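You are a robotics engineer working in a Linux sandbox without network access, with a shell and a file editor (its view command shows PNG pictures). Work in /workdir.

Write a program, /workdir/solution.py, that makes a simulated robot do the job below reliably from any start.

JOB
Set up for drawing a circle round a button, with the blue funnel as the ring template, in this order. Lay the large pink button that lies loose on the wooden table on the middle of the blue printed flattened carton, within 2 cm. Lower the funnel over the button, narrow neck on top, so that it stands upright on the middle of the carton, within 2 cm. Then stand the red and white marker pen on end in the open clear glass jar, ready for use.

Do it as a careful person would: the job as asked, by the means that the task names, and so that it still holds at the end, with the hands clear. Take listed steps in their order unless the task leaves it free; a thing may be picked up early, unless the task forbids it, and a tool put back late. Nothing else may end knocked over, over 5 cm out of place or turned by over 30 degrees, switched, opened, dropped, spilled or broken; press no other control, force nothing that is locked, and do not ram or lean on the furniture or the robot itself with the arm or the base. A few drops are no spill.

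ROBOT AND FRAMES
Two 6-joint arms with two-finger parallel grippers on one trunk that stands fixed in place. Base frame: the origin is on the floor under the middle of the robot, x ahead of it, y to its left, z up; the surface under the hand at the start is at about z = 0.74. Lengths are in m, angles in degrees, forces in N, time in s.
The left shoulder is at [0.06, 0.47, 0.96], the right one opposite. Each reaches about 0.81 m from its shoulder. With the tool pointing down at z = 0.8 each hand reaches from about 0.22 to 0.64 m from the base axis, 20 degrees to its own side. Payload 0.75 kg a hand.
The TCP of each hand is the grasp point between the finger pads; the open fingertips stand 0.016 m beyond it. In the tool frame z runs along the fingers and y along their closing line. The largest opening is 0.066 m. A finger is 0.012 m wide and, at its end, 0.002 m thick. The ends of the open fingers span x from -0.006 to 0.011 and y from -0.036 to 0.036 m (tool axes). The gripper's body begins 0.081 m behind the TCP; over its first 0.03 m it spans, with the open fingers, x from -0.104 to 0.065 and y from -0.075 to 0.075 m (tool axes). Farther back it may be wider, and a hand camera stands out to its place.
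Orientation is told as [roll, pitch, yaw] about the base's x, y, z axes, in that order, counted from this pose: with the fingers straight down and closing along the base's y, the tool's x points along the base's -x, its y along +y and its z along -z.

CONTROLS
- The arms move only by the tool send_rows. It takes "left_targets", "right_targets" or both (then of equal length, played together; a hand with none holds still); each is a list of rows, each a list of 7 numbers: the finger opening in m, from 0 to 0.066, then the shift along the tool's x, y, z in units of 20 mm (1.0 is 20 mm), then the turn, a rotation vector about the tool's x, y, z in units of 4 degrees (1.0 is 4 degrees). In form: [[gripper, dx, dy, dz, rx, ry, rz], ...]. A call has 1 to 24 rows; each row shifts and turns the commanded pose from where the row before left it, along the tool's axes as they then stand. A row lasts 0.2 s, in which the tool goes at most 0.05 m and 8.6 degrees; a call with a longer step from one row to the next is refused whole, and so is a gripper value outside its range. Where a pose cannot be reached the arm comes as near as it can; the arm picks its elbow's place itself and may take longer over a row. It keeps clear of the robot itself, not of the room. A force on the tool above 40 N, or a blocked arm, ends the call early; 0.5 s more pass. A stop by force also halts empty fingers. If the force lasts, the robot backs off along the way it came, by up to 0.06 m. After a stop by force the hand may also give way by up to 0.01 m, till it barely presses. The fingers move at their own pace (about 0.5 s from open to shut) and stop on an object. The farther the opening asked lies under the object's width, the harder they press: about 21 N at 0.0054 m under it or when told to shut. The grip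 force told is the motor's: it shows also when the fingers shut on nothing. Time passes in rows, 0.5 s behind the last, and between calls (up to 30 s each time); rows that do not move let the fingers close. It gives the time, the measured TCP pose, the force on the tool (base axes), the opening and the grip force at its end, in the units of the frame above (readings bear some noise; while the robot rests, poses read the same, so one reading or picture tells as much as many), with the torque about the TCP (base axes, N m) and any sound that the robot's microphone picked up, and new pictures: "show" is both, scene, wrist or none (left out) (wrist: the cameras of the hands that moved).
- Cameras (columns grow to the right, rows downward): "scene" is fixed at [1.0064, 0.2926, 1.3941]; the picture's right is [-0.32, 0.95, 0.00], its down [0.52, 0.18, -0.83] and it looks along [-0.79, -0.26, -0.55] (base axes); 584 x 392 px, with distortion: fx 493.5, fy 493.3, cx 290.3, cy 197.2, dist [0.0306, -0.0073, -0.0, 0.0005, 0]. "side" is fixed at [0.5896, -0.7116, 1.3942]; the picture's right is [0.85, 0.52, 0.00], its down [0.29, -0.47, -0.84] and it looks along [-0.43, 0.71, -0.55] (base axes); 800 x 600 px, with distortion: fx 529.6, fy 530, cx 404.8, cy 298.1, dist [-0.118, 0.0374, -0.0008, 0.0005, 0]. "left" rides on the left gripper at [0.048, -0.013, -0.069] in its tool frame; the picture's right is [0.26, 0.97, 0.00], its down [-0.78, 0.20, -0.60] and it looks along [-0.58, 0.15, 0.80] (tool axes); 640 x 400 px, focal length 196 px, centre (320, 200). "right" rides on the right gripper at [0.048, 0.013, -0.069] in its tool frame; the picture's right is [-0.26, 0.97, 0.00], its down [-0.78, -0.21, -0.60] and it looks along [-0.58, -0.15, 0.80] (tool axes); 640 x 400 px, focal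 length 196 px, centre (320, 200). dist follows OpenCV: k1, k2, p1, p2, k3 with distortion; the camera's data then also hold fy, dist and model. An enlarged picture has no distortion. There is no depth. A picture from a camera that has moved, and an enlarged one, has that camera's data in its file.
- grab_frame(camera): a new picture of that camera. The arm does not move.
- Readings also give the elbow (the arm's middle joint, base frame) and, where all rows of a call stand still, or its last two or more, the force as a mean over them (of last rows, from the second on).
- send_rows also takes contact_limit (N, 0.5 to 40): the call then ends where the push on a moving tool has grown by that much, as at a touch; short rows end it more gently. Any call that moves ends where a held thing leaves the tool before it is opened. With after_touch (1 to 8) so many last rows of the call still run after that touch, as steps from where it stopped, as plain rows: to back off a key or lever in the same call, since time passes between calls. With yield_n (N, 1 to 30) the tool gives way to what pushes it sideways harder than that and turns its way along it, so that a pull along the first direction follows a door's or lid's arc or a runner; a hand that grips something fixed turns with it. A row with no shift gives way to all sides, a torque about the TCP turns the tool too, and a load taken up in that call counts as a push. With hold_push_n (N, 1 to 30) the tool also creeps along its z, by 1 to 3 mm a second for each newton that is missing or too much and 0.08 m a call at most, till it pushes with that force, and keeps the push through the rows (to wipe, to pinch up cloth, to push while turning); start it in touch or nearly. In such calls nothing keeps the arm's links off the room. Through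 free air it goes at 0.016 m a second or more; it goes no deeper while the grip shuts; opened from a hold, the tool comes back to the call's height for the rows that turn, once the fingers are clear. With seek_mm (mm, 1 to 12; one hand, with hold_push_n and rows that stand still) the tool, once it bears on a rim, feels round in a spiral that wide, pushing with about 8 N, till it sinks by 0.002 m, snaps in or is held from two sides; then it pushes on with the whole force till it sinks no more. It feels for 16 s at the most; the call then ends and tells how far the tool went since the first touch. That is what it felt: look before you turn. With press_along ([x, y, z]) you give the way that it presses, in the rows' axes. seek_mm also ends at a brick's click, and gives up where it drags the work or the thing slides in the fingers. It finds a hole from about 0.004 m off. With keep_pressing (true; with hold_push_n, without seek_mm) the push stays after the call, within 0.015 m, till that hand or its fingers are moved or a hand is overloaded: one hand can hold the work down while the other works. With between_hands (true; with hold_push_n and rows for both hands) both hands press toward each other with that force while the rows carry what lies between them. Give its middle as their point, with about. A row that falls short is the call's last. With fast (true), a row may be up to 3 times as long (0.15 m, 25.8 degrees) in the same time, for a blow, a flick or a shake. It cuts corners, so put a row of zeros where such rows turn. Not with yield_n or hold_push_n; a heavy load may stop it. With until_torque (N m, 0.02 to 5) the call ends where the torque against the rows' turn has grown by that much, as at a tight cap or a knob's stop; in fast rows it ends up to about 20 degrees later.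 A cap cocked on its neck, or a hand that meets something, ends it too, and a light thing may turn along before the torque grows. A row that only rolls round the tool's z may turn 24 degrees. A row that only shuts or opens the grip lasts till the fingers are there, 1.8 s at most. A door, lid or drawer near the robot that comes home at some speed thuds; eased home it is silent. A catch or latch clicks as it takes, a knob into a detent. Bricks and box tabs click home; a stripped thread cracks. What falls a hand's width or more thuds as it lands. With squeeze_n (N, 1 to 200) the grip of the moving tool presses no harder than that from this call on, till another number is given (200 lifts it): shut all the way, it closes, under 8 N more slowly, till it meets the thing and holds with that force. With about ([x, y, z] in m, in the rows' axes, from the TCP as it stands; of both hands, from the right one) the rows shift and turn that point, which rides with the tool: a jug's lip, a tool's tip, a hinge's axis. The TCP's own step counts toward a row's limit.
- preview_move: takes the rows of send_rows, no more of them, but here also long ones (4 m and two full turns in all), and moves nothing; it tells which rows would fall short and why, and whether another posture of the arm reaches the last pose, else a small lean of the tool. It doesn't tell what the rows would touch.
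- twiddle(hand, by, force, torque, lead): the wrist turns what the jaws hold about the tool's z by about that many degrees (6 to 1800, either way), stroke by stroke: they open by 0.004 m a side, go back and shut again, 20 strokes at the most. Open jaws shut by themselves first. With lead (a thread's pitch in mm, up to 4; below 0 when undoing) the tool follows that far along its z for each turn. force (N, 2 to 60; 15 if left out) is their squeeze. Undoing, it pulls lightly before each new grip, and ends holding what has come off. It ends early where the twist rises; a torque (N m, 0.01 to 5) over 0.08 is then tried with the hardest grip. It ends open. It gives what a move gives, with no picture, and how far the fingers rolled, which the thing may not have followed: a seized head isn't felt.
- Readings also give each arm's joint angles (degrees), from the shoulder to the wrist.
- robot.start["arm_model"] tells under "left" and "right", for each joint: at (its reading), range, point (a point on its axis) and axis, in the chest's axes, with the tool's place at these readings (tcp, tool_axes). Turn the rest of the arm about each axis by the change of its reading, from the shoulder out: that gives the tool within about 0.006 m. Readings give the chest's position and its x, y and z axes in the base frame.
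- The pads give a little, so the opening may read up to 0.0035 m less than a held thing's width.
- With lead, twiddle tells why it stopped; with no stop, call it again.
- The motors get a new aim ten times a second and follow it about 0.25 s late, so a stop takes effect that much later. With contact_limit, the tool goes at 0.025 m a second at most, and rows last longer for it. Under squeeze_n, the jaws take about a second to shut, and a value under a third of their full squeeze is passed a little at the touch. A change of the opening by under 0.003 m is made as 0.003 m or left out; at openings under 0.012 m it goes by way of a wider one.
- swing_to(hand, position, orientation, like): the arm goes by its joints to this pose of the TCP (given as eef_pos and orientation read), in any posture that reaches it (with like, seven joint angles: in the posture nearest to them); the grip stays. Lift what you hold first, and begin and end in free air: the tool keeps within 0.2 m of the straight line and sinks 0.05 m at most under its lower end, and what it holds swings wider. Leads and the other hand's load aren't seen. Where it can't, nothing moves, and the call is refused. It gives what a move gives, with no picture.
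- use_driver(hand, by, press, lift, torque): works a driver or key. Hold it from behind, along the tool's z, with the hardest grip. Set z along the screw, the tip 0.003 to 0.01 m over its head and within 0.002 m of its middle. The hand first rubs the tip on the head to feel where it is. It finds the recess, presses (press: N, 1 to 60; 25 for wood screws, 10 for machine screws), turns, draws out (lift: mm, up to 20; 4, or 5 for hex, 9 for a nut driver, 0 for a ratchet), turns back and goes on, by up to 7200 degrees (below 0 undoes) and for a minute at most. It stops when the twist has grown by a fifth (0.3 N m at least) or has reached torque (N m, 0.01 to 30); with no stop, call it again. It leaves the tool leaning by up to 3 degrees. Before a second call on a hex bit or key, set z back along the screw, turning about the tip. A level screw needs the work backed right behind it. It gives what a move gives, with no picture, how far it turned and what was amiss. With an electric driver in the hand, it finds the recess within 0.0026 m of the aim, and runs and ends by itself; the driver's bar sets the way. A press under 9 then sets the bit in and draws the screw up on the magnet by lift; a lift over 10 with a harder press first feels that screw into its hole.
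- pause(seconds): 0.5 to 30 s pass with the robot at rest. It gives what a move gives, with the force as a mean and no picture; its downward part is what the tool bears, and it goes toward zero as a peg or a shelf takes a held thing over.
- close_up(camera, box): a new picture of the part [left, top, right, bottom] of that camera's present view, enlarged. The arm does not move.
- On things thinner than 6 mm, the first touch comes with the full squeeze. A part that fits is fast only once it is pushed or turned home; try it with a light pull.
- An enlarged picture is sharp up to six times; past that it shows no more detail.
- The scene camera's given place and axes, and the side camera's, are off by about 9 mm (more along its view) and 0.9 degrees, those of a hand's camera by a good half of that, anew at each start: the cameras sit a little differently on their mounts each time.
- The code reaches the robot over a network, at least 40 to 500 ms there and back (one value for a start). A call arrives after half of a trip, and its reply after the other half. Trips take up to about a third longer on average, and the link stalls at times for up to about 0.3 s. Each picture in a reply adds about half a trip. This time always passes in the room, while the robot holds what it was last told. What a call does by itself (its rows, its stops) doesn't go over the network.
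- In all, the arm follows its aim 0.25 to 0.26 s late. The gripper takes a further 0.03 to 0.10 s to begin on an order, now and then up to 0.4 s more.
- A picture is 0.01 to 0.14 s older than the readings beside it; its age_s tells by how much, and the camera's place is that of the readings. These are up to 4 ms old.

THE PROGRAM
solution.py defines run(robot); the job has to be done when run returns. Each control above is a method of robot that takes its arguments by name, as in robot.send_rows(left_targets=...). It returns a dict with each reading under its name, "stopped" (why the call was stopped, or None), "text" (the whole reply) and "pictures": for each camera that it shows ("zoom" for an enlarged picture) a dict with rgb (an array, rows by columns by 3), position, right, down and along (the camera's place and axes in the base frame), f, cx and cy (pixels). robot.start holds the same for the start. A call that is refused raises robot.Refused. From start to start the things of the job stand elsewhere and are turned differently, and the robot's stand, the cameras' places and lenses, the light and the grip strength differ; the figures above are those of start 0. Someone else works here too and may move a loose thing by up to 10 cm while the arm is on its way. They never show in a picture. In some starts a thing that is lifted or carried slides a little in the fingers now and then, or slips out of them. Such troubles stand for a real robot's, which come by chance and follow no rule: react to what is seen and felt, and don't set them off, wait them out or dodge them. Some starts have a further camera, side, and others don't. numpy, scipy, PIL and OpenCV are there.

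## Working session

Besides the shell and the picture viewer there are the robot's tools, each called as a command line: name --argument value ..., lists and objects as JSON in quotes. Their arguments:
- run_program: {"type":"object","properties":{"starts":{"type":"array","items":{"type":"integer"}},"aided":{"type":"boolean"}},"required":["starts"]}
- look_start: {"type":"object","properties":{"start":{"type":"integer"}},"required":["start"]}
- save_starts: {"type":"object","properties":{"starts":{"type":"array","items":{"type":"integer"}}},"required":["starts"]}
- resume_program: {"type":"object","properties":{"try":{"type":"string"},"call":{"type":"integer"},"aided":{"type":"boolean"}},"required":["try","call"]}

Start 0 reads:
t: 0.0
left_eef_pos: [0.2722, 0.1001, 1.0566]
left_orientation: [0.5, 0.4, 0.1]
left_ft_force: [-0.1, -0.4, 1.1]
left_ft_torque: [0.02, 0.05, 0.01]
left_grip_width: 0.0661
left_grip_force: 0.0
left_joint angles: [60.1, 13.8, 0.0, 72.5, 0.1, 94.3, 60.1]
left_elbow: [0.124, 0.358, 1.237]
right_eef_pos: [0.2761, -0.0883, 1.0567]
right_orientation: [-0.6, 0.3, 0.2]
right_ft_force: [0.1, -0.1, -1.1]
right_ft_torque: [0.0, 0.02, 0.02]
right_grip_width: 0.0661
right_grip_force: 0.0
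right_joint angles: [60.5, 16.4, 0.0, 68.7, 0.0, 95.5, 60.2]
right_elbow: [0.1301, -0.347, 1.2309]
chest position: [0.0001, -0.0, 0.9601]
chest axes: [[1.0, 0.0004, 0.0], [-0.0004, 1.0, 0.0], [0.0, 0.0, 1.0]]
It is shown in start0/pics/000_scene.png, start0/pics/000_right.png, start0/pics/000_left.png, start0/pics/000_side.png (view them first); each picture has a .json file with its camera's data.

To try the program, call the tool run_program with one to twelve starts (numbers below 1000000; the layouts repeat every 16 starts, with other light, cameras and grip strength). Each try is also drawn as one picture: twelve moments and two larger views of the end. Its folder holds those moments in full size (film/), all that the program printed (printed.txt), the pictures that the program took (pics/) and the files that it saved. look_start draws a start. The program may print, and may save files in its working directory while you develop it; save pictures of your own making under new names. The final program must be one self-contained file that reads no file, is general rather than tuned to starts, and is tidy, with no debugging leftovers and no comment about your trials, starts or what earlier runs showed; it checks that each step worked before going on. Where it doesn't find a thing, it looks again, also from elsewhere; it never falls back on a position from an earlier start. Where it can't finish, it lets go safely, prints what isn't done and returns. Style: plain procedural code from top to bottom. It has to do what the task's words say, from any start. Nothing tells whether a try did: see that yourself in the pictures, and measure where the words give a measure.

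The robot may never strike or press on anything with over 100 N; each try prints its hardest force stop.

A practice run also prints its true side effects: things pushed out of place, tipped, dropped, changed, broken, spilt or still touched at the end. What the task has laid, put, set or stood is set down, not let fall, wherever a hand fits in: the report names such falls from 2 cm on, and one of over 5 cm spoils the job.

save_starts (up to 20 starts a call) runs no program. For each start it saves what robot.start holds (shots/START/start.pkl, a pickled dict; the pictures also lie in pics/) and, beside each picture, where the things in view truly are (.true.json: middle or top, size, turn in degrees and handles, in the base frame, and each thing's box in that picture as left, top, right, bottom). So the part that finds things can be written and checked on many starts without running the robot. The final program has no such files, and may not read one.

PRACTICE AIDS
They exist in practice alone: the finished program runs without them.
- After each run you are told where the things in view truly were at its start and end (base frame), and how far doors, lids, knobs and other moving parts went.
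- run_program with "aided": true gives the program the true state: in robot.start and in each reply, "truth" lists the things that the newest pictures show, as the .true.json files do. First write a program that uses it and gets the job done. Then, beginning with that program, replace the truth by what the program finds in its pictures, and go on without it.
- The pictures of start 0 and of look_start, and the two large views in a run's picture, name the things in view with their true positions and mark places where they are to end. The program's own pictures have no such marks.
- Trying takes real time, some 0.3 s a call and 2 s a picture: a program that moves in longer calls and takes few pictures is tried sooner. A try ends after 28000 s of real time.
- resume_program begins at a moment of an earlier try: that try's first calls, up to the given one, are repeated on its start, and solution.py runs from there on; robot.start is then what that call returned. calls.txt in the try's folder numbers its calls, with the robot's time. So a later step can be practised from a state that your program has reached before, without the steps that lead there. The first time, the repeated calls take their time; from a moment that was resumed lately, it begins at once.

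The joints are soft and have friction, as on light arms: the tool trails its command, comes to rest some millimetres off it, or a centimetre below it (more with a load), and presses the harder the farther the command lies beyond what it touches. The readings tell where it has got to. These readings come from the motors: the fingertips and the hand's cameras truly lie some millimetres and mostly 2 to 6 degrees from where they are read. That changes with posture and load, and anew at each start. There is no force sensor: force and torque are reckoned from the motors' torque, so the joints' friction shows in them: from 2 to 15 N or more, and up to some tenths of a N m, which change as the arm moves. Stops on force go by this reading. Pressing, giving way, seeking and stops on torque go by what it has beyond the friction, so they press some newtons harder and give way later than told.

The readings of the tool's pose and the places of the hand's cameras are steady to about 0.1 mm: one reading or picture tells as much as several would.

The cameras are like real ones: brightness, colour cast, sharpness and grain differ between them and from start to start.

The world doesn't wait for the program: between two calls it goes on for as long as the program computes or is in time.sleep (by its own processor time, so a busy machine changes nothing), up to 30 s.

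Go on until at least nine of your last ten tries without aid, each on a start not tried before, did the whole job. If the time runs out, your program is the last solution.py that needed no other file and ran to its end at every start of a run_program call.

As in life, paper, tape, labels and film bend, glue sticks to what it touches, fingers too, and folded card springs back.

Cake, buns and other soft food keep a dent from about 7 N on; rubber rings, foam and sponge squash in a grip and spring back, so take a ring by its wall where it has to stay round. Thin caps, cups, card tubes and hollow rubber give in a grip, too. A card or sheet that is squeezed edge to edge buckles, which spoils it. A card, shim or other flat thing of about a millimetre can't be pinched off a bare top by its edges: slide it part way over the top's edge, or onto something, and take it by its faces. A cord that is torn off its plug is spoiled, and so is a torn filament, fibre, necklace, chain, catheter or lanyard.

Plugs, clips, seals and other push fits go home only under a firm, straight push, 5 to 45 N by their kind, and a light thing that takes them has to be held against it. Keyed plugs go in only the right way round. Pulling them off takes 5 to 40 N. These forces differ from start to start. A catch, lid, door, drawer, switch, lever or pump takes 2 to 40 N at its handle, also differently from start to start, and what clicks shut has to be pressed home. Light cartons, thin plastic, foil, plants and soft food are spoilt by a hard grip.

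```bash
cd /workdir && ls -laR . | head -50 && for f in start0/pics/*.json; do echo $f; cat $f; echo; done; nproc; python3 -c "import numpy, scipy, cv2, PIL; print(numpy.__version__, scipy.__version__, cv2.__version__, PIL.__version__)"
```

```text
.:
total 16
drwxr-xr-x  4 agent agent 4096 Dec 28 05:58 .
drwxr-xr-x 22 root  root  4096 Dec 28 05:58 ..
drwxr-xr-x  2 agent agent 4096 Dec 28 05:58 pics
drwxr-xr-x  3 agent agent 4096 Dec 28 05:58 start0

./pics:
total 8
drwxr-xr-x 2 agent agent 4096 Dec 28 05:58 .
drwxr-xr-x 4 agent agent 4096 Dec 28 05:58 ..

./start0:
total 12
drwxr-xr-x 3 agent agent 4096 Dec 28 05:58 .
drwxr-xr-x 4 agent agent 4096 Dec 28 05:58 ..
drwxr-xr-x 2 agent agent 4096 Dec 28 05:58 pics

./start0/pics:
total 1776
drwxr-xr-x 2 agent agent   4096 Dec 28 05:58 .
drwxr-xr-x 3 agent agent   4096 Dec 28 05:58 ..
-rw-r--r-- 1 agent agent    198 Jan  1  1970 000_left.json
-rw-r--r-- 1 agent agent 411107 Jan  1  1970 000_left.png
-rw-r--r-- 1 agent agent    199 Jan  1  1970 000_right.json
-rw-r--r-- 1 agent agent 389631 Jan  1  1970 000_right.png
-rw-r--r-- 1 agent agent    274 Jan  1  1970 000_scene.json
-rw-r--r-- 1 agent agent 322166 Jan  1  1970 000_scene.png
-rw-r--r-- 1 agent agent    276 Jan  1  1970 000_side.json
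-rw-r--r-- 1 agent agent 663380 Jan  1  1970 000_side.png
start0/pics/000_left.json
{"position": [0.2253, 0.0877, 1.1264], "right": [-0.2574, 0.9663, 0.0109], "down": [0.7793, 0.2009, 0.5935], "along": [0.5713, 0.1613, -0.8047], "f": 196.2, "cx": 320.0, "cy": 200.0, "age_s": 0.045}
start0/pics/000_right.json
{"position": [0.229, -0.0753, 1.1262], "right": [0.2522, 0.9676, -0.0106], "down": [0.7798, -0.1967, 0.5944], "along": [0.573, -0.1582, -0.8042], "f": 196.2, "cx": 320.0, "cy": 200.0, "age_s": 0.047}
start0/pics/000_scene.json
{"position": [1.0064, 0.2926, 1.3941], "right": [-0.3167, 0.9485, 0.0], "down": [0.5245, 0.1751, -0.8332], "along": [-0.7903, -0.2639, -0.5529], "f": 493.5, "cx": 290.3, "cy": 197.2, "fy": 493.3, "dist": [0.0306, -0.0073, -0.0, 0.0005, 0], "model": "radial", "age_s": 0.072}
start0/pics/000_side.json
{"position": [0.5896, -0.7116, 1.3942], "right": [0.8543, 0.5197, 0.0], "down": [0.2851, -0.4687, -0.8361], "along": [-0.4345, 0.7143, -0.5486], "f": 529.6, "cx": 404.8, "cy": 298.1, "fy": 530.0, "dist": [-0.118, 0.0374, -0.0008, 0.0005, 0], "model": "radial", "age_s": 0.092}
2
2.3.5 1.16.1 4.12.0 12.3.0
```

View /workdir/start0/pics/000_scene.png

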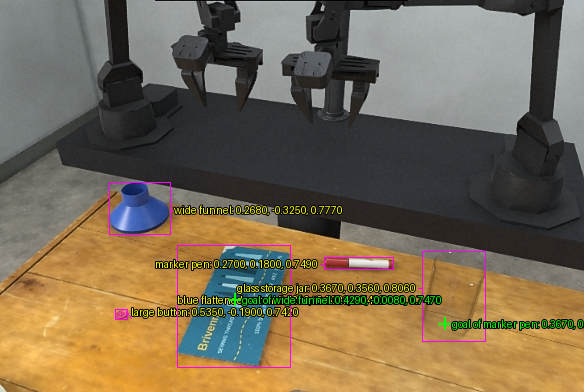

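View /workdir/start0/pics/000_side.png

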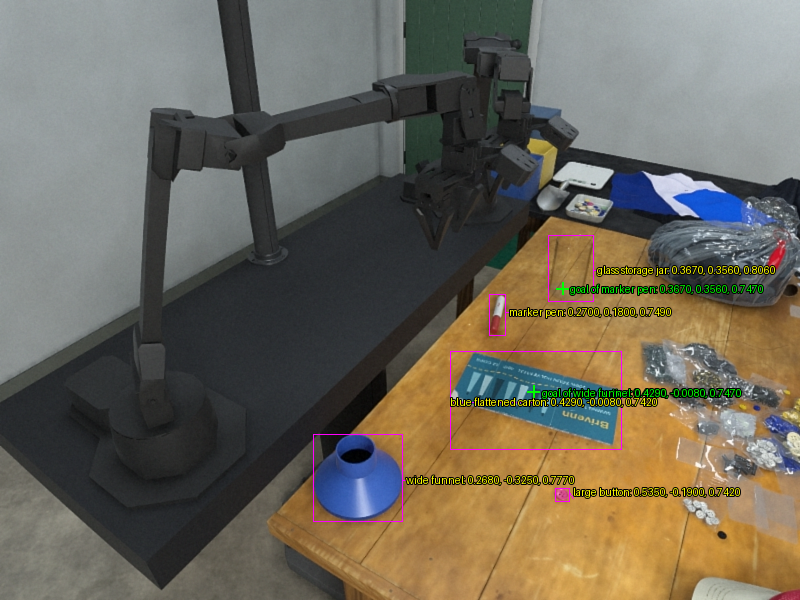

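View /workdir/start0/pics/000_left.png

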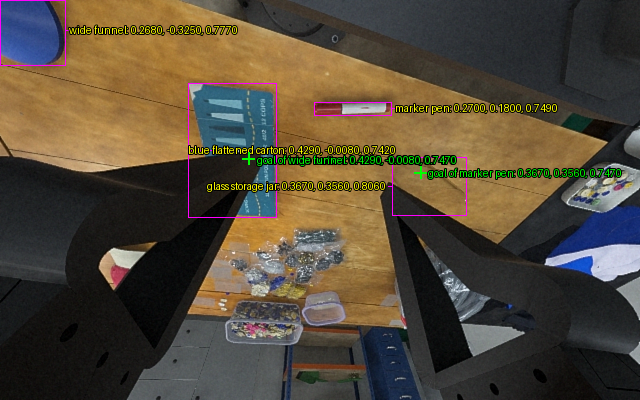

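View /workdir/start0/pics/000_right.png

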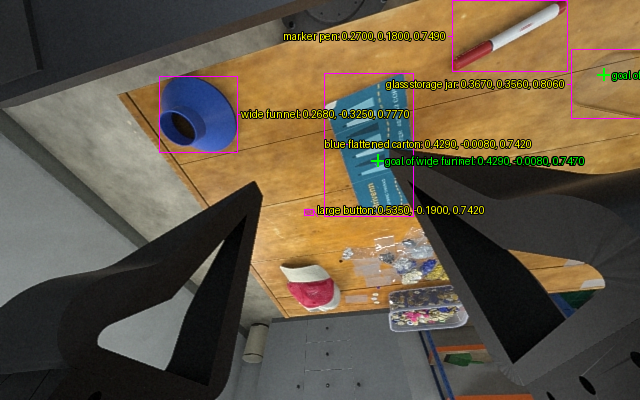

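save_starts --starts '[0,1,2,3,4,5,6,7,8,9,10,11,12,13,14,15,16,17,18,19]'

```text
shots/0: start.pkl, pics/000_scene.true.json, pics/000_right.true.json, pics/000_left.true.json, pics/000_side.true.json
shots/1: start.pkl, pics/000_scene.true.json, pics/000_right.true.json, pics/000_left.true.json, pics/000_side.true.json
shots/2: start.pkl, pics/000_scene.true.json, pics/000_right.true.json, pics/000_left.true.json, pics/000_side.true.json
shots/3: start.pkl, pics/000_scene.true.json, pics/000_right.true.json, pics/000_left.true.json, pics/000_side.true.json
shots/4: start.pkl, pics/000_scene.true.json, pics/000_right.true.json, pics/000_left.true.json, pics/000_side.true.json
shots/5: start.pkl, pics/000_scene.true.json, pics/000_right.true.json, pics/000_left.true.json, pics/000_side.true.json
shots/6: start.pkl, pics/000_scene.true.json, pics/000_right.true.json, pics/000_left.true.json, pics/000_side.true.json
shots/7: start.pkl, pics/000_scene.true.json, pics/000_right.true.json, pics/000_left.true.json, pics/000_side.true.json
shots/8: start.pkl, pics/000_scene.true.json, pics/000_right.true.json, pics/000_left.true.json, pics/000_side.true.json
shots/9: start.pkl, pics/000_scene.true.json, pics/000_right.true.json, pics/000_left.true.json, pics/000_side.true.json
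shots/10: start.pkl, pics/000_scene.true.json, pics/000_right.true.json, pics/000_left.true.json, pics/000_side.true.json
shots/11: start.pkl, pics/000_scene.true.json, pics/000_right.true.json, pics/000_left.true.json, pics/000_side.true.json
shots/12: start.pkl, pics/000_scene.true.json, pics/000_right.true.json, pics/000_left.true.json, pics/000_side.true.json
shots/13: start.pkl, pics/000_scene.true.json, pics/000_right.true.json, pics/000_left.true.json, pics/000_side.true.json
shots/14: start.pkl, pics/000_scene.true.json, pics/000_right.true.json, pics/000_left.true.json, pics/000_side.true.json
shots/15: start.pkl, pics/000_scene.true.json, pics/000_right.true.json, pics/000_left.true.json, pics/000_side.true.json
shots/16: start.pkl, pics/000_scene.true.json, pics/000_right.true.json, pics/000_left.true.json, pics/000_side.true.json
shots/17: start.pkl, pics/000_scene.true.json, pics/000_right.true.json, pics/000_left.true.json, pics/000_side.true.json
shots/18: start.pkl, pics/000_scene.true.json, pics/000_right.true.json, pics/000_left.true.json, pics/000_side.true.json
shots/19: start.pkl, pics/000_scene.true.json, pics/000_right.true.json, pics/000_left.true.json, pics/000_side.true.json
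```

```bash
cd /workdir && ls shots/0 shots/0/pics && cat shots/0/pics/000_side.true.json && python3 -c "
import pickle
d=pickle.load(open('shots/0/start.pkl','rb'))
for k,v in d.items():
    if k=='pictures':
        for c,p in v.items():
            print(c,{a:(b if a!='rgb' else b.shape) for a,b in p.items()})
    else: print(k,v)
"
```

```text
shots/0:
pics
start.pkl

shots/0/pics:
000_left.json
000_left.png
000_left.true.json
000_right.json
000_right.png
000_right.true.json
000_scene.json
000_scene.png
000_scene.true.json
000_side.json
000_side.png
000_side.true.json
{"time_s": 0.0, "things": [{"name": "large button", "centre": [0.535, -0.19, 0.742], "size": [0.021, 0.02, 0.004], "yaw": -97.0, "tilt": 0, "foot_top_z": [0.74, 0.744], "box": [555, 488, 569, 501]}, {"name": "blue flattened carton", "centre": [0.429, -0.008, 0.742], "size": [0.279, 0.138, 0.004], "yaw": -172.0, "tilt": 0, "foot_top_z": [0.74, 0.744], "box": [450, 351, 621, 449]}, {"name": "wide funnel", "centre": [0.268, -0.325, 0.777], "size": [0.13, 0.13, 0.075], "yaw": 14.0, "tilt": 0, "foot_top_z": [0.74, 0.815], "box": [313, 434, 402, 521]}, {"name": "marker pen", "centre": [0.27, 0.18, 0.749], "size": [0.135, 0.02, 0.018], "yaw": -74.0, "tilt": 0, "foot_top_z": [0.74, 0.758], "box": [489, 294, 505, 335]}, {"name": "glass storage jar", "centre": [0.367, 0.356, 0.806], "size": [0.08, 0.08, 0.131], "yaw": 85.0, "tilt": 0, "foot_top_z": [0.74, 0.871], "box": [548, 235, 593, 301]}]}stopped None
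text t: 0.0
left_eef_pos: [0.2722, 0.1001, 1.0566]
left_orientation: [0.5, 0.4, 0.1]
left_ft_force: [-0.1, -0.4, 1.1]
left_ft_torque: [0.02, 0.05, 0.01]
left_grip_width: 0.0661
left_grip_force: 0.0
left_joint angles: [60.1, 13.8, 0.0, 72.5, 0.1, 94.3, 60.1]
left_elbow: [0.124, 0.358, 1.237]
right_eef_pos: [0.2761, -0.0883, 1.0567]
right_orientation: [-0.6, 0.3, 0.2]
right_ft_force: [0.1, -0.1, -1.1]
right_ft_torque: [0.0, 0.02, 0.02]
right_grip_width: 0.0661
right_grip_force: 0.0
right_joint angles: [60.5, 16.4, 0.0, 68.7, 0.0, 95.5, 60.2]
right_elbow: [0.1301, -0.347, 1.2309]
chest position: [0.0001, -0.0, 0.9601]
chest axes: [[1.0, 0.0004, 0.0], [-0.0004, 1.0, 0.0], [0.0, 0.0, 1.0]]
t 0.0
left_eef_pos [0.2722, 0.1001, 1.0566]
left_orientation [0.5, 0.4, 0.1]
left_ft_force [-0.1, -0.4, 1.1]
left_ft_torque [0.02, 0.05, 0.01]
left_grip_width 0.0661
left_grip_force 0.0
left_joint angles [60.1, 13.8, 0.0, 72.5, 0.1, 94.3, 60.1]
left_elbow [0.124, 0.358, 1.237]
right_eef_pos [0.2761, -0.0883, 1.0567]
right_orientation [-0.6, 0.3, 0.2]
right_ft_force [0.1, -0.1, -1.1]
right_ft_torque [0.0, 0.02, 0.02]
right_grip_width 0.0661
right_grip_force 0.0
right_joint angles [60.5, 16.4, 0.0, 68.7, 0.0, 95.5, 60.2]
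right_elbow [0.1301, -0.347, 1.2309]
chest position [0.0001, -0.0, 0.9601]
chest axes [[1.0, 0.0004, 0.0], [-0.0004, 1.0, 0.0], [0.0, 0.0, 1.0]]
scene {'position': array([1.0064, 0.2926, 1.3941]), 'right': array([-0.3167,  0.9485,  0.    ]), 'down': array([ 0.5245,  0.1751, -0.8332]), 'along': array([-0.7903, -0.2639, -0.5529]), 'f': 493.5, 'cx': 290.3, 'cy': 197.2, 'fy': 493.3, 'dist': array([ 0.0306, -0.0073, -0.    ,  0.0005,  0.    ]), 'model': 'radial', 'age_s': 0.072, 'rgb': (392, 584, 3)}
right {'position': array([ 0.229 , -0.0753,  1.1262]), 'right': array([ 0.2522,  0.9676, -0.0106]), 'down': array([ 0.7798, -0.1967,  0.5944]), 'along': array([ 0.573 , -0.1582, -0.8042]), 'f': 196.2, 'cx': 320.0, 'cy': 200.0, 'age_s': 0.047, 'rgb': (400, 640, 3)}
left {'position': array([0.2253, 0.0877, 1.1264]), 'right': array([-0.2574,  0.9663,  0.0109]), 'down': array([0.7793, 0.2009, 0.5935]), 'along': array([ 0.5713,  0.1613, -0.8047]), 'f': 196.2, 'cx': 320.0, 'cy': 200.0, 'age_s': 0.045, 'rgb': (400, 640, 3)}
side {'position': array([ 0.5896, -0.7116,  1.3942]), 'right': array([0.8543, 0.5197, 0.    ]), 'down': array([ 0.2851, -0.4687, -0.8361]), 'along': array([-0.4345,  0.7143, -0.5486]), 'f': 529.6, 'cx': 404.8, 'cy': 298.1, 'fy': 530.0, 'dist': array([-0.118 ,  0.0374, -0.0008,  0.0005,  0.    ]), 'model': 'radial', 'age_s': 0.092, 'rgb': (600, 800, 3)}
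arm_model {'left': {'at': [60.13, 13.81, 0.0, 72.5, 0.09, 94.34, 60.13], 'range': [[-175.0, 175.0], [-104.0, 70.0], [0.0, 0.0], [2.0, 178.0], [-175.0, 175.0], [-105.0, 126.0], [-175.0, 175.0]], 'point': [[0.06, 0.47, -0.048], [0.06, 0.47, 0.0], [0.06, 0.47, 0.0], [0.1245, 0.3578, 0.2771], [0.2238, 0.1847, 0.29], [0.2735, 0.0981, 0.2964], [0.2728, 0.0991, 0.1917]], 'axis': [[0.0, 0.0, -1.0], [0.8672, 0.498, 0.0], [0.0, 0.0, 0.0], [0.8672, 0.498, 0.0], [-0.4969, 0.8654, -0.0643], [0.8672, 0.4979, -0.0016], [0.007, -0.0091, 0.9999]], 'slides': [False, False, False, False, False, False, False], 'tcp': [0.2722, 0.0999, 0.0967], 'tool_axes': [[-1.0, -0.0006, 0.0062], [-0.0006, 1.0, 0.0091], [-0.0062, 0.0091, -0.9999]]}, 'right': {'at': [60.46, 16.4, 0.0, 68.74, 0.03, 95.53, 60.23], 'range': [[-175.0, 175.0], [-104.0, 70.0], [0.0, 0.0], [2.0, 178.0], [-175.0, 175.0], [-105.0, 126.0], [-175.0, 175.0]], 'point': [[0.06, -0.47, -0.0481], [0.06, -0.47, 0.0], [0.06, -0.47, 0.0], [0.1299, -0.3466, 0.271], [0.2282, -0.1733, 0.288], [0.2773, -0.0866, 0.2965], [0.2767, -0.0876, 0.1917]], 'axis': [[0.0, 0.0, 1.0], [-0.87, 0.4931, 0.0], [0.0, 0.0, 0.0], [-0.87, 0.4931, 0.0], [0.4913, 0.8669, 0.0849], [-0.87, 0.493, 0.0005], [-0.0061, -0.0098, -0.9999]], 'slides': [False, False, False, False, False, False, False], 'tcp': [0.2762, -0.0885, 0.0967], 'tool_axes': [[-1.0, -0.0033, 0.0053], [-0.0033, 0.9999, -0.0098], [-0.0053, -0.0098, -0.9999]]}}
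```

```bash
cd /workdir && mkdir -p dev && cat > dev/list.py <<'E'
import pickle, json, glob, numpy as np, cv2
for s in range(20):
    d=pickle.load(open(f'shots/{s}/start.pkl','rb'))
    th={}
    for f in glob.glob(f'shots/{s}/pics/*.true.json'):
        for t in json.load(open(f))['things']: th[t['name']]=t
    print(s, list(d['pictures']), d['pictures']['scene']['position'], d['pictures']['scene']['rgb'].shape, d['pictures']['scene']['f'], d['left_eef_pos'], d['right_eef_pos'], d['chest position'])
    for n in sorted(th):
        t=th[n]; print('    ',n,t['centre'],t['size'],t['yaw'],t['tilt'],t['foot_top_z'])
E
python3 dev/list.py
```

```text
0 ['scene', 'right', 'left', 'side'] [1.0064 0.2926 1.3941] (392, 584, 3) 493.5 [0.2722, 0.1001, 1.0566] [0.2761, -0.0883, 1.0567] [0.0001, -0.0, 0.9601]
     blue flattened carton [0.429, -0.008, 0.742] [0.279, 0.138, 0.004] -172.0 0 [0.74, 0.744]
     glass storage jar [0.367, 0.356, 0.806] [0.08, 0.08, 0.131] 85.0 0 [0.74, 0.871]
     large button [0.535, -0.19, 0.742] [0.021, 0.02, 0.004] -97.0 0 [0.74, 0.744]
     marker pen [0.27, 0.18, 0.749] [0.135, 0.02, 0.018] -74.0 0 [0.74, 0.758]
     wide funnel [0.268, -0.325, 0.777] [0.13, 0.13, 0.075] 14.0 0 [0.74, 0.815]
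1 ['scene', 'right', 'left', 'side'] [ 0.6846 -0.6114  1.4333] (392, 584, 3) 387.6 [0.3002, 0.1889, 1.0999] [0.3235, -0.1431, 1.0571] [-0.0001, -0.0, 0.96]
     bag of safety pins [0.556, 0.205, 0.747] [0.144, 0.094, 0.014] 90.0 0 [0.74, 0.754]
     blue flattened carton [0.321, 0.015, 0.742] [0.279, 0.138, 0.004] 35.0 0 [0.74, 0.744]
     glass storage jar [0.365, 0.242, 0.806] [0.08, 0.08, 0.131] -21.0 0 [0.74, 0.871]
     large button [0.59, -0.127, 0.742] [0.021, 0.02, 0.004] 8.0 0 [0.74, 0.744]
     marker pen [0.259, 0.238, 0.749] [0.135, 0.02, 0.018] 117.0 0 [0.74, 0.758]
     wide funnel [0.264, -0.257, 0.777] [0.13, 0.13, 0.075] -43.0 0 [0.74, 0.815]
2 ['scene', 'right', 'left', 'side'] [ 1.2023 -0.0523  2.0014] (392, 584, 3) 523.1 [0.359, 0.2152, 1.0579] [0.3466, -0.6963, 1.0796] [-0.0002, 0.0002, 0.96]
     bag of olive buttons [0.682, 0.221, 0.747] [0.101, 0.121, 0.014] 90.0 0 [0.74, 0.754]
     bag of safety pins [0.606, 0.155, 0.747] [0.144, 0.094, 0.014] 90.0 0 [0.74, 0.754]
     bag of white labels [0.629, 0.162, 0.751] [0.147, 0.07, 0.023] 90.0 1 [0.739, 0.764]
     blue flattened carton [0.383, 0.033, 0.742] [0.279, 0.138, 0.004] 174.0 0 [0.74, 0.744]
     glass storage jar [0.499, 0.233, 0.806] [0.08, 0.08, 0.131] 93.0 0 [0.74, 0.871]
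     large button [0.606, -0.117, 0.742] [0.021, 0.02, 0.004] -159.0 0 [0.74, 0.744]
     marker pen [0.329, 0.271, 0.749] [0.135, 0.02, 0.018] 92.0 0 [0.74, 0.758]
     wide funnel [0.313, -0.257, 0.777] [0.13, 0.13, 0.075] -166.0 0 [0.74, 0.815]
3 ['scene', 'right', 'left', 'side'] [ 1.3399 -0.161   1.4989] (392, 584, 3) 428.2 [0.273, 0.0973, 1.0575] [0.3189, -0.7259, 1.045] [-0.0, -0.0002, 0.9601]
     blue flattened carton [0.544, -0.028, 0.742] [0.279, 0.138, 0.004] 13.0 0 [0.74, 0.744]
     glass storage jar [0.477, 0.324, 0.806] [0.08, 0.08, 0.131] -15.0 0 [0.74, 0.871]
     large button [0.644, -0.219, 0.742] [0.021, 0.02, 0.004] 20.0 0 [0.74, 0.744]
     marker pen [0.487, 0.187, 0.749] [0.135, 0.02, 0.018] -66.0 0 [0.74, 0.758]
     wide funnel [0.534, -0.333, 0.777] [0.13, 0.13, 0.075] 137.0 0 [0.74, 0.815]
4 ['scene', 'right', 'left', 'side'] [ 0.9089 -0.315   1.5262] (392, 584, 3) 438.4 [0.3736, 0.2882, 1.0895] [0.2878, -0.0352, 1.056] [-0.0, -0.0, 0.9599]
     bag of safety pins [0.606, 0.255, 0.747] [0.144, 0.094, 0.014] 90.0 0 [0.74, 0.754]
     bag of white labels [0.629, 0.262, 0.751] [0.147, 0.07, 0.023] 90.0 1 [0.739, 0.764]
     blue flattened carton [0.336, 0.115, 0.742] [0.279, 0.138, 0.004] -105.0 0 [0.74, 0.744]
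     glass storage jar [0.509, 0.39, 0.806] [0.08, 0.08, 0.131] 7.0 0 [0.74, 0.871]
     large button [0.537, -0.011, 0.742] [0.021, 0.02, 0.004] 56.0 0 [0.74, 0.744]
     marker pen [0.295, 0.44, 0.749] [0.135, 0.02, 0.018] 2.0 0 [0.74, 0.758]
     wide funnel [0.294, -0.25, 0.777] [0.13, 0.13, 0.075] -67.0 0 [0.74, 0.815]
5 ['scene', 'right', 'left', 'side'] [ 0.6303 -0.5202  1.4761] (392, 584, 3) 355.0 [0.3395, 0.2444, 1.0881] [0.2882, -0.0345, 1.0557] [-0.0002, 0.0, 0.9599]
     blue flattened carton [0.361, 0.104, 0.742] [0.279, 0.138, 0.004] 171.0 0 [0.74, 0.744]
     glass storage jar [0.489, 0.309, 0.806] [0.08, 0.08, 0.131] 178.0 0 [0.74, 0.871]
     large button [0.609, -0.109, 0.742] [0.021, 0.02, 0.004] -2.0 0 [0.74, 0.744]
     marker pen [0.344, 0.402, 0.749] [0.135, 0.02, 0.018] -76.0 0 [0.74, 0.758]
     wide funnel [0.451, -0.14, 0.777] [0.13, 0.13, 0.075] -29.0 0 [0.74, 0.815]
6 ['scene', 'right', 'left', 'side'] [1.1636 0.4474 1.8337] (392, 584, 3) 523.1 [0.3177, 0.1573, 1.0577] [0.3402, -0.7047, 1.0946] [-0.0, 0.0001, 0.9599]
     bag of safety pins [0.606, 0.205, 0.747] [0.144, 0.094, 0.014] 90.0 0 [0.74, 0.754]
     bag of white labels [0.629, 0.212, 0.751] [0.147, 0.07, 0.023] 90.0 1 [0.739, 0.764]
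     blue flattened carton [0.309, -0.008, 0.742] [0.279, 0.138, 0.004] -118.0 0 [0.74, 0.744]
     glass storage jar [0.472, 0.328, 0.806] [0.08, 0.08, 0.131] -37.0 0 [0.74, 0.871]
     large button [0.585, -0.118, 0.742] [0.021, 0.02, 0.004] 86.0 0 [0.74, 0.744]
     marker pen [0.336, 0.231, 0.749] [0.135, 0.02, 0.018] 164.0 0 [0.74, 0.758]
     wide funnel [0.341, -0.304, 0.777] [0.13, 0.13, 0.075] -167.0 0 [0.74, 0.815]
7 ['scene', 'right', 'left', 'side'] [ 0.7693 -0.4946  1.53  ] (392, 584, 3) 374.7 [0.3552, 0.2211, 1.0577] [0.2773, -0.0846, 1.0798] [-0.0001, 0.0001, 0.9603]
     bag of safety pins [0.606, 0.155, 0.747] [0.144, 0.094, 0.014] 90.0 0 [0.74, 0.754]
     bag of white labels [0.629, 0.162, 0.751] [0.147, 0.07, 0.023] 90.0 1 [0.739, 0.764]
     blue flattened carton [0.401, 0.04, 0.742] [0.279, 0.138, 0.004] -104.0 0 [0.74, 0.744]
     glass storage jar [0.526, 0.291, 0.806] [0.08, 0.08, 0.131] -83.0 0 [0.74, 0.871]
     large button [0.588, -0.109, 0.742] [0.021, 0.02, 0.004] -151.0 0 [0.74, 0.744]
     marker pen [0.313, 0.282, 0.749] [0.135, 0.02, 0.018] 25.0 0 [0.74, 0.758]
     wide funnel [0.41, -0.249, 0.777] [0.13, 0.13, 0.075] 23.0 0 [0.74, 0.815]
8 ['scene', 'right', 'left', 'side'] [0.9487 0.5381 1.4842] (392, 584, 3) 523.1 [0.2849, 0.2117, 1.1538] [0.2879, -0.0358, 1.0813] [-0.0002, 0.0001, 0.96]
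     blue flattened carton [0.355, 0.089, 0.742] [0.279, 0.138, 0.004] -147.0 0 [0.74, 0.744]
     glass storage jar [0.484, 0.284, 0.806] [0.08, 0.08, 0.131] -102.0 0 [0.74, 0.871]
     large button [0.584, -0.059, 0.742] [0.021, 0.02, 0.004] 27.0 0 [0.74, 0.744]
     marker pen [0.307, 0.459, 0.749] [0.135, 0.02, 0.018] -51.0 0 [0.74, 0.758]
     wide funnel [0.297, -0.169, 0.777] [0.13, 0.13, 0.075] 102.0 0 [0.74, 0.815]
9 ['scene', 'right', 'left', 'side'] [1.0941 0.2951 1.8937] (392, 584, 3) 523.1 [0.2728, 0.1001, 1.057] [0.3188, -0.154, 1.0571] [-0.0, 0.0001, 0.96]
     blue flattened carton [0.394, -0.043, 0.742] [0.279, 0.138, 0.004] -169.0 0 [0.74, 0.744]
     glass storage jar [0.396, 0.283, 0.806] [0.08, 0.08, 0.131] -162.0 0 [0.74, 0.871]
     large button [0.579, -0.198, 0.742] [0.021, 0.02, 0.004] -4.0 0 [0.74, 0.744]
     marker pen [0.365, 0.208, 0.749] [0.135, 0.02, 0.018] 0.0 0 [0.74, 0.758]
     wide funnel [0.422, -0.323, 0.777] [0.13, 0.13, 0.075] 69.0 0 [0.74, 0.815]
10 ['scene', 'right', 'left', 'side'] [0.9632 0.8099 1.7948] (392, 584, 3) 523.1 [0.3486, 0.2313, 1.058] [0.3712, -0.6584, 1.0434] [-0.0, -0.0001, 0.9602]
     bag of safety pins [0.606, 0.155, 0.747] [0.144, 0.094, 0.014] 90.0 0 [0.74, 0.754]
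     bag of white labels [0.629, 0.162, 0.751] [0.147, 0.07, 0.023] 90.0 1 [0.739, 0.764]
     blue flattened carton [0.33, 0.059, 0.742] [0.279, 0.138, 0.004] 170.0 0 [0.74, 0.744]
     glass storage jar [0.425, 0.324, 0.806] [0.08, 0.08, 0.131] 65.0 0 [0.74, 0.871]
     large button [0.547, -0.152, 0.742] [0.021, 0.02, 0.004] -159.0 0 [0.74, 0.744]
     marker pen [0.266, 0.403, 0.749] [0.135, 0.02, 0.018] 155.0 0 [0.74, 0.758]
     wide funnel [0.342, -0.23, 0.777] [0.13, 0.13, 0.075] -126.0 0 [0.74, 0.815]
11 ['scene', 'right', 'left', 'side'] [ 1.0074 -0.2831  1.6987] (392, 584, 3) 369.7 [0.3658, 0.2946, 1.0998] [0.3741, -0.6537, 1.0433] [-0.0001, -0.0001, 0.9601]
     blue flattened carton [0.371, 0.09, 0.742] [0.279, 0.138, 0.004] 18.0 0 [0.74, 0.744]
     glass storage jar [0.533, 0.327, 0.806] [0.08, 0.08, 0.131] -165.0 0 [0.74, 0.871]
     large button [0.561, -0.066, 0.742] [0.021, 0.02, 0.004] -133.0 0 [0.74, 0.744]
     marker pen [0.374, 0.299, 0.749] [0.135, 0.02, 0.018] 17.0 0 [0.74, 0.758]
     wide funnel [0.423, -0.157, 0.777] [0.13, 0.13, 0.075] -123.0 0 [0.74, 0.815]
12 ['scene', 'right', 'left', 'side'] [0.6315 0.6314 1.5914] (392, 584, 3) 403.0 [0.3053, 0.1797, 1.0991] [0.3711, -0.6598, 1.0438] [-0.0, -0.0002, 0.9601]
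     blue flattened carton [0.317, 0.136, 0.742] [0.279, 0.138, 0.004] 0.0 0 [0.74, 0.744]
     glass storage jar [0.539, 0.373, 0.806] [0.08, 0.08, 0.131] 40.0 0 [0.74, 0.871]
     large button [0.606, -0.146, 0.742] [0.021, 0.02, 0.004] 58.0 0 [0.74, 0.744]
     marker pen [0.371, 0.31, 0.749] [0.135, 0.02, 0.018] -70.0 0 [0.74, 0.758]
     wide funnel [0.451, -0.281, 0.777] [0.13, 0.13, 0.075] 8.0 0 [0.74, 0.815]
13 ['scene', 'right', 'left', 'side'] [0.8936 0.1404 1.7339] (392, 584, 3) 445.1 [0.309, 0.1734, 1.0859] [0.368, -0.6643, 1.0458] [-0.0001, -0.0002, 0.9601]
     blue flattened carton [0.361, 0.077, 0.742] [0.279, 0.138, 0.004] 33.0 0 [0.74, 0.744]
     glass storage jar [0.525, 0.303, 0.806] [0.08, 0.08, 0.131] 89.0 0 [0.74, 0.871]
     large button [0.576, -0.105, 0.742] [0.021, 0.02, 0.004] 116.0 0 [0.74, 0.744]
     marker pen [0.348, 0.28, 0.749] [0.135, 0.02, 0.018] 163.0 0 [0.74, 0.758]
     wide funnel [0.422, -0.149, 0.777] [0.13, 0.13, 0.075] -50.0 0 [0.74, 0.815]
14 ['scene', 'right', 'left', 'side'] [ 1.0493 -0.2175  1.4927] (392, 584, 3) 393.8 [0.268, 0.1112, 1.1001] [0.269, -0.1082, 1.115] [0.0, -0.0001, 0.96]
     blue flattened carton [0.457, -0.004, 0.742] [0.279, 0.138, 0.004] -120.0 0 [0.74, 0.744]
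     glass storage jar [0.448, 0.292, 0.806] [0.08, 0.08, 0.131] 121.0 0 [0.74, 0.871]
     large button [0.634, -0.147, 0.742] [0.021, 0.02, 0.004] -172.0 0 [0.74, 0.744]
     marker pen [0.299, 0.264, 0.749] [0.135, 0.02, 0.018] -9.0 0 [0.74, 0.758]
     wide funnel [0.453, -0.264, 0.777] [0.13, 0.13, 0.075] -62.0 0 [0.74, 0.815]
15 ['scene', 'right', 'left', 'side'] [ 0.3005 -0.7011  1.3856] (392, 584, 3) 374.3 [0.3138, 0.1647, 1.0572] [0.2767, -0.0882, 1.1062] [-0.0001, -0.0003, 0.9601]
     blue flattened carton [0.391, 0.003, 0.742] [0.279, 0.138, 0.004] -30.0 0 [0.74, 0.744]
     glass storage jar [0.517, 0.238, 0.806] [0.08, 0.08, 0.131] 165.0 0 [0.74, 0.871]
     large button [0.577, -0.097, 0.742] [0.021, 0.02, 0.004] 139.0 0 [0.74, 0.744]
     marker pen [0.395, 0.361, 0.749] [0.135, 0.02, 0.018] -108.0 0 [0.74, 0.758]
     wide funnel [0.338, -0.236, 0.777] [0.13, 0.13, 0.075] -169.0 0 [0.74, 0.815]
16 ['scene', 'right', 'left', 'side'] [ 0.6134 -0.7029  1.3918] (392, 584, 3) 370.1 [0.3104, 0.1698, 1.0573] [0.3271, -0.1358, 1.0571] [0.0001, 0.0001, 0.9599]
     bag of safety pins [0.606, 0.205, 0.747] [0.144, 0.094, 0.014] 90.0 0 [0.74, 0.754]
     bag of white labels [0.629, 0.212, 0.751] [0.147, 0.07, 0.023] 90.0 1 [0.739, 0.764]
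     blue flattened carton [0.429, -0.008, 0.742] [0.279, 0.138, 0.004] -172.0 0 [0.74, 0.744]
     glass storage jar [0.367, 0.356, 0.806] [0.08, 0.08, 0.131] 85.0 0 [0.74, 0.871]
     large button [0.535, -0.19, 0.742] [0.021, 0.02, 0.004] -97.0 0 [0.74, 0.744]
     marker pen [0.27, 0.18, 0.749] [0.135, 0.02, 0.018] -74.0 0 [0.74, 0.758]
     wide funnel [0.268, -0.325, 0.777] [0.13, 0.13, 0.075] 14.0 0 [0.74, 0.815]
17 ['scene', 'right', 'left', 'side'] [ 0.7411 -0.5367  1.4713] (392, 584, 3) 370.1 [0.2695, 0.1083, 1.1136] [0.3212, -0.1481, 1.057] [-0.0002, -0.0, 0.96]
     blue flattened carton [0.321, 0.015, 0.742] [0.279, 0.138, 0.004] 35.0 0 [0.74, 0.744]
     glass storage jar [0.365, 0.242, 0.806] [0.08, 0.08, 0.131] -21.0 0 [0.74, 0.871]
     large button [0.59, -0.127, 0.742] [0.021, 0.02, 0.004] 8.0 0 [0.74, 0.744]
     marker pen [0.259, 0.238, 0.749] [0.135, 0.02, 0.018] 117.0 0 [0.74, 0.758]
     wide funnel [0.264, -0.257, 0.777] [0.13, 0.13, 0.075] -43.0 0 [0.74, 0.815]
18 ['scene', 'right', 'left', 'side'] [ 1.2249 -0.0238  1.7653] (392, 584, 3) 523.1 [0.328, 0.134, 1.057] [0.2786, -0.0796, 1.0565] [-0.0, -0.0, 0.96]
     bag of safety pins [0.606, 0.156, 0.747] [0.144, 0.094, 0.014] 90.0 0 [0.74, 0.754]
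     bag of white labels [0.629, 0.163, 0.751] [0.147, 0.07, 0.023] 90.0 1 [0.739, 0.764]
     blue flattened carton [0.383, 0.033, 0.742] [0.279, 0.138, 0.004] 174.0 0 [0.74, 0.744]
     glass storage jar [0.499, 0.233, 0.806] [0.08, 0.08, 0.131] 93.0 0 [0.74, 0.871]
     large button [0.606, -0.117, 0.742] [0.021, 0.02, 0.004] -159.0 0 [0.74, 0.744]
     marker pen [0.329, 0.271, 0.749] [0.135, 0.02, 0.018] 92.0 0 [0.74, 0.758]
     wide funnel [0.313, -0.257, 0.777] [0.13, 0.13, 0.075] -166.0 0 [0.74, 0.815]
19 ['scene', 'right', 'left', 'side'] [ 1.1388 -0.6284  1.5938] (392, 584, 3) 432.2 [0.2725, 0.099, 1.0974] [0.319, -0.7254, 1.0436] [-0.0002, 0.0001, 0.9599]
     blue flattened carton [0.544, -0.028, 0.742] [0.279, 0.138, 0.004] 13.0 0 [0.74, 0.744]
     glass storage jar [0.477, 0.324, 0.806] [0.08, 0.08, 0.131] -15.0 0 [0.74, 0.871]
     large button [0.644, -0.219, 0.742] [0.021, 0.02, 0.004] 20.0 0 [0.74, 0.744]
     marker pen [0.487, 0.187, 0.749] [0.135, 0.02, 0.018] -66.0 0 [0.74, 0.758]
     wide funnel [0.534, -0.333, 0.777] [0.13, 0.13, 0.075] 137.0 0 [0.74, 0.815]
```

```bash
cd /workdir && cat > dev/mont.py <<'E'
import pickle, numpy as np, cv2, sys
def mont(cam, starts, out, cols=3, sc=1.0):
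    ims=[]
    for s in starts:
        d=pickle.load(open(f'shots/{s}/start.pkl','rb'))
        if cam not in d['pictures']: continue
        im=np.ascontiguousarray(d['pictures'][cam]['rgb'][:,:,::-1])
        im=cv2.resize(im,None,fx=sc,fy=sc,interpolation=cv2.INTER_AREA)
        cv2.putText(im,str(s),(5,20),0,0.7,(0,255,0),2)
        ims.append(im)
    while len(ims)%cols: ims.append(np.zeros_like(ims[0]))
    cv2.imwrite(out,np.vstack([np.hstack(ims[i:i+cols]) for i in range(0,len(ims),cols)]))
if __name__=='__main__':
    mont('scene',range(0,9),'dev/m1.png')
    mont('scene',range(9,18),'dev/m2.png')
    mont('side',range(0,9),'dev/m3.png',sc=0.75)
E
python3 dev/mont.py
```

```text
(no output)
```

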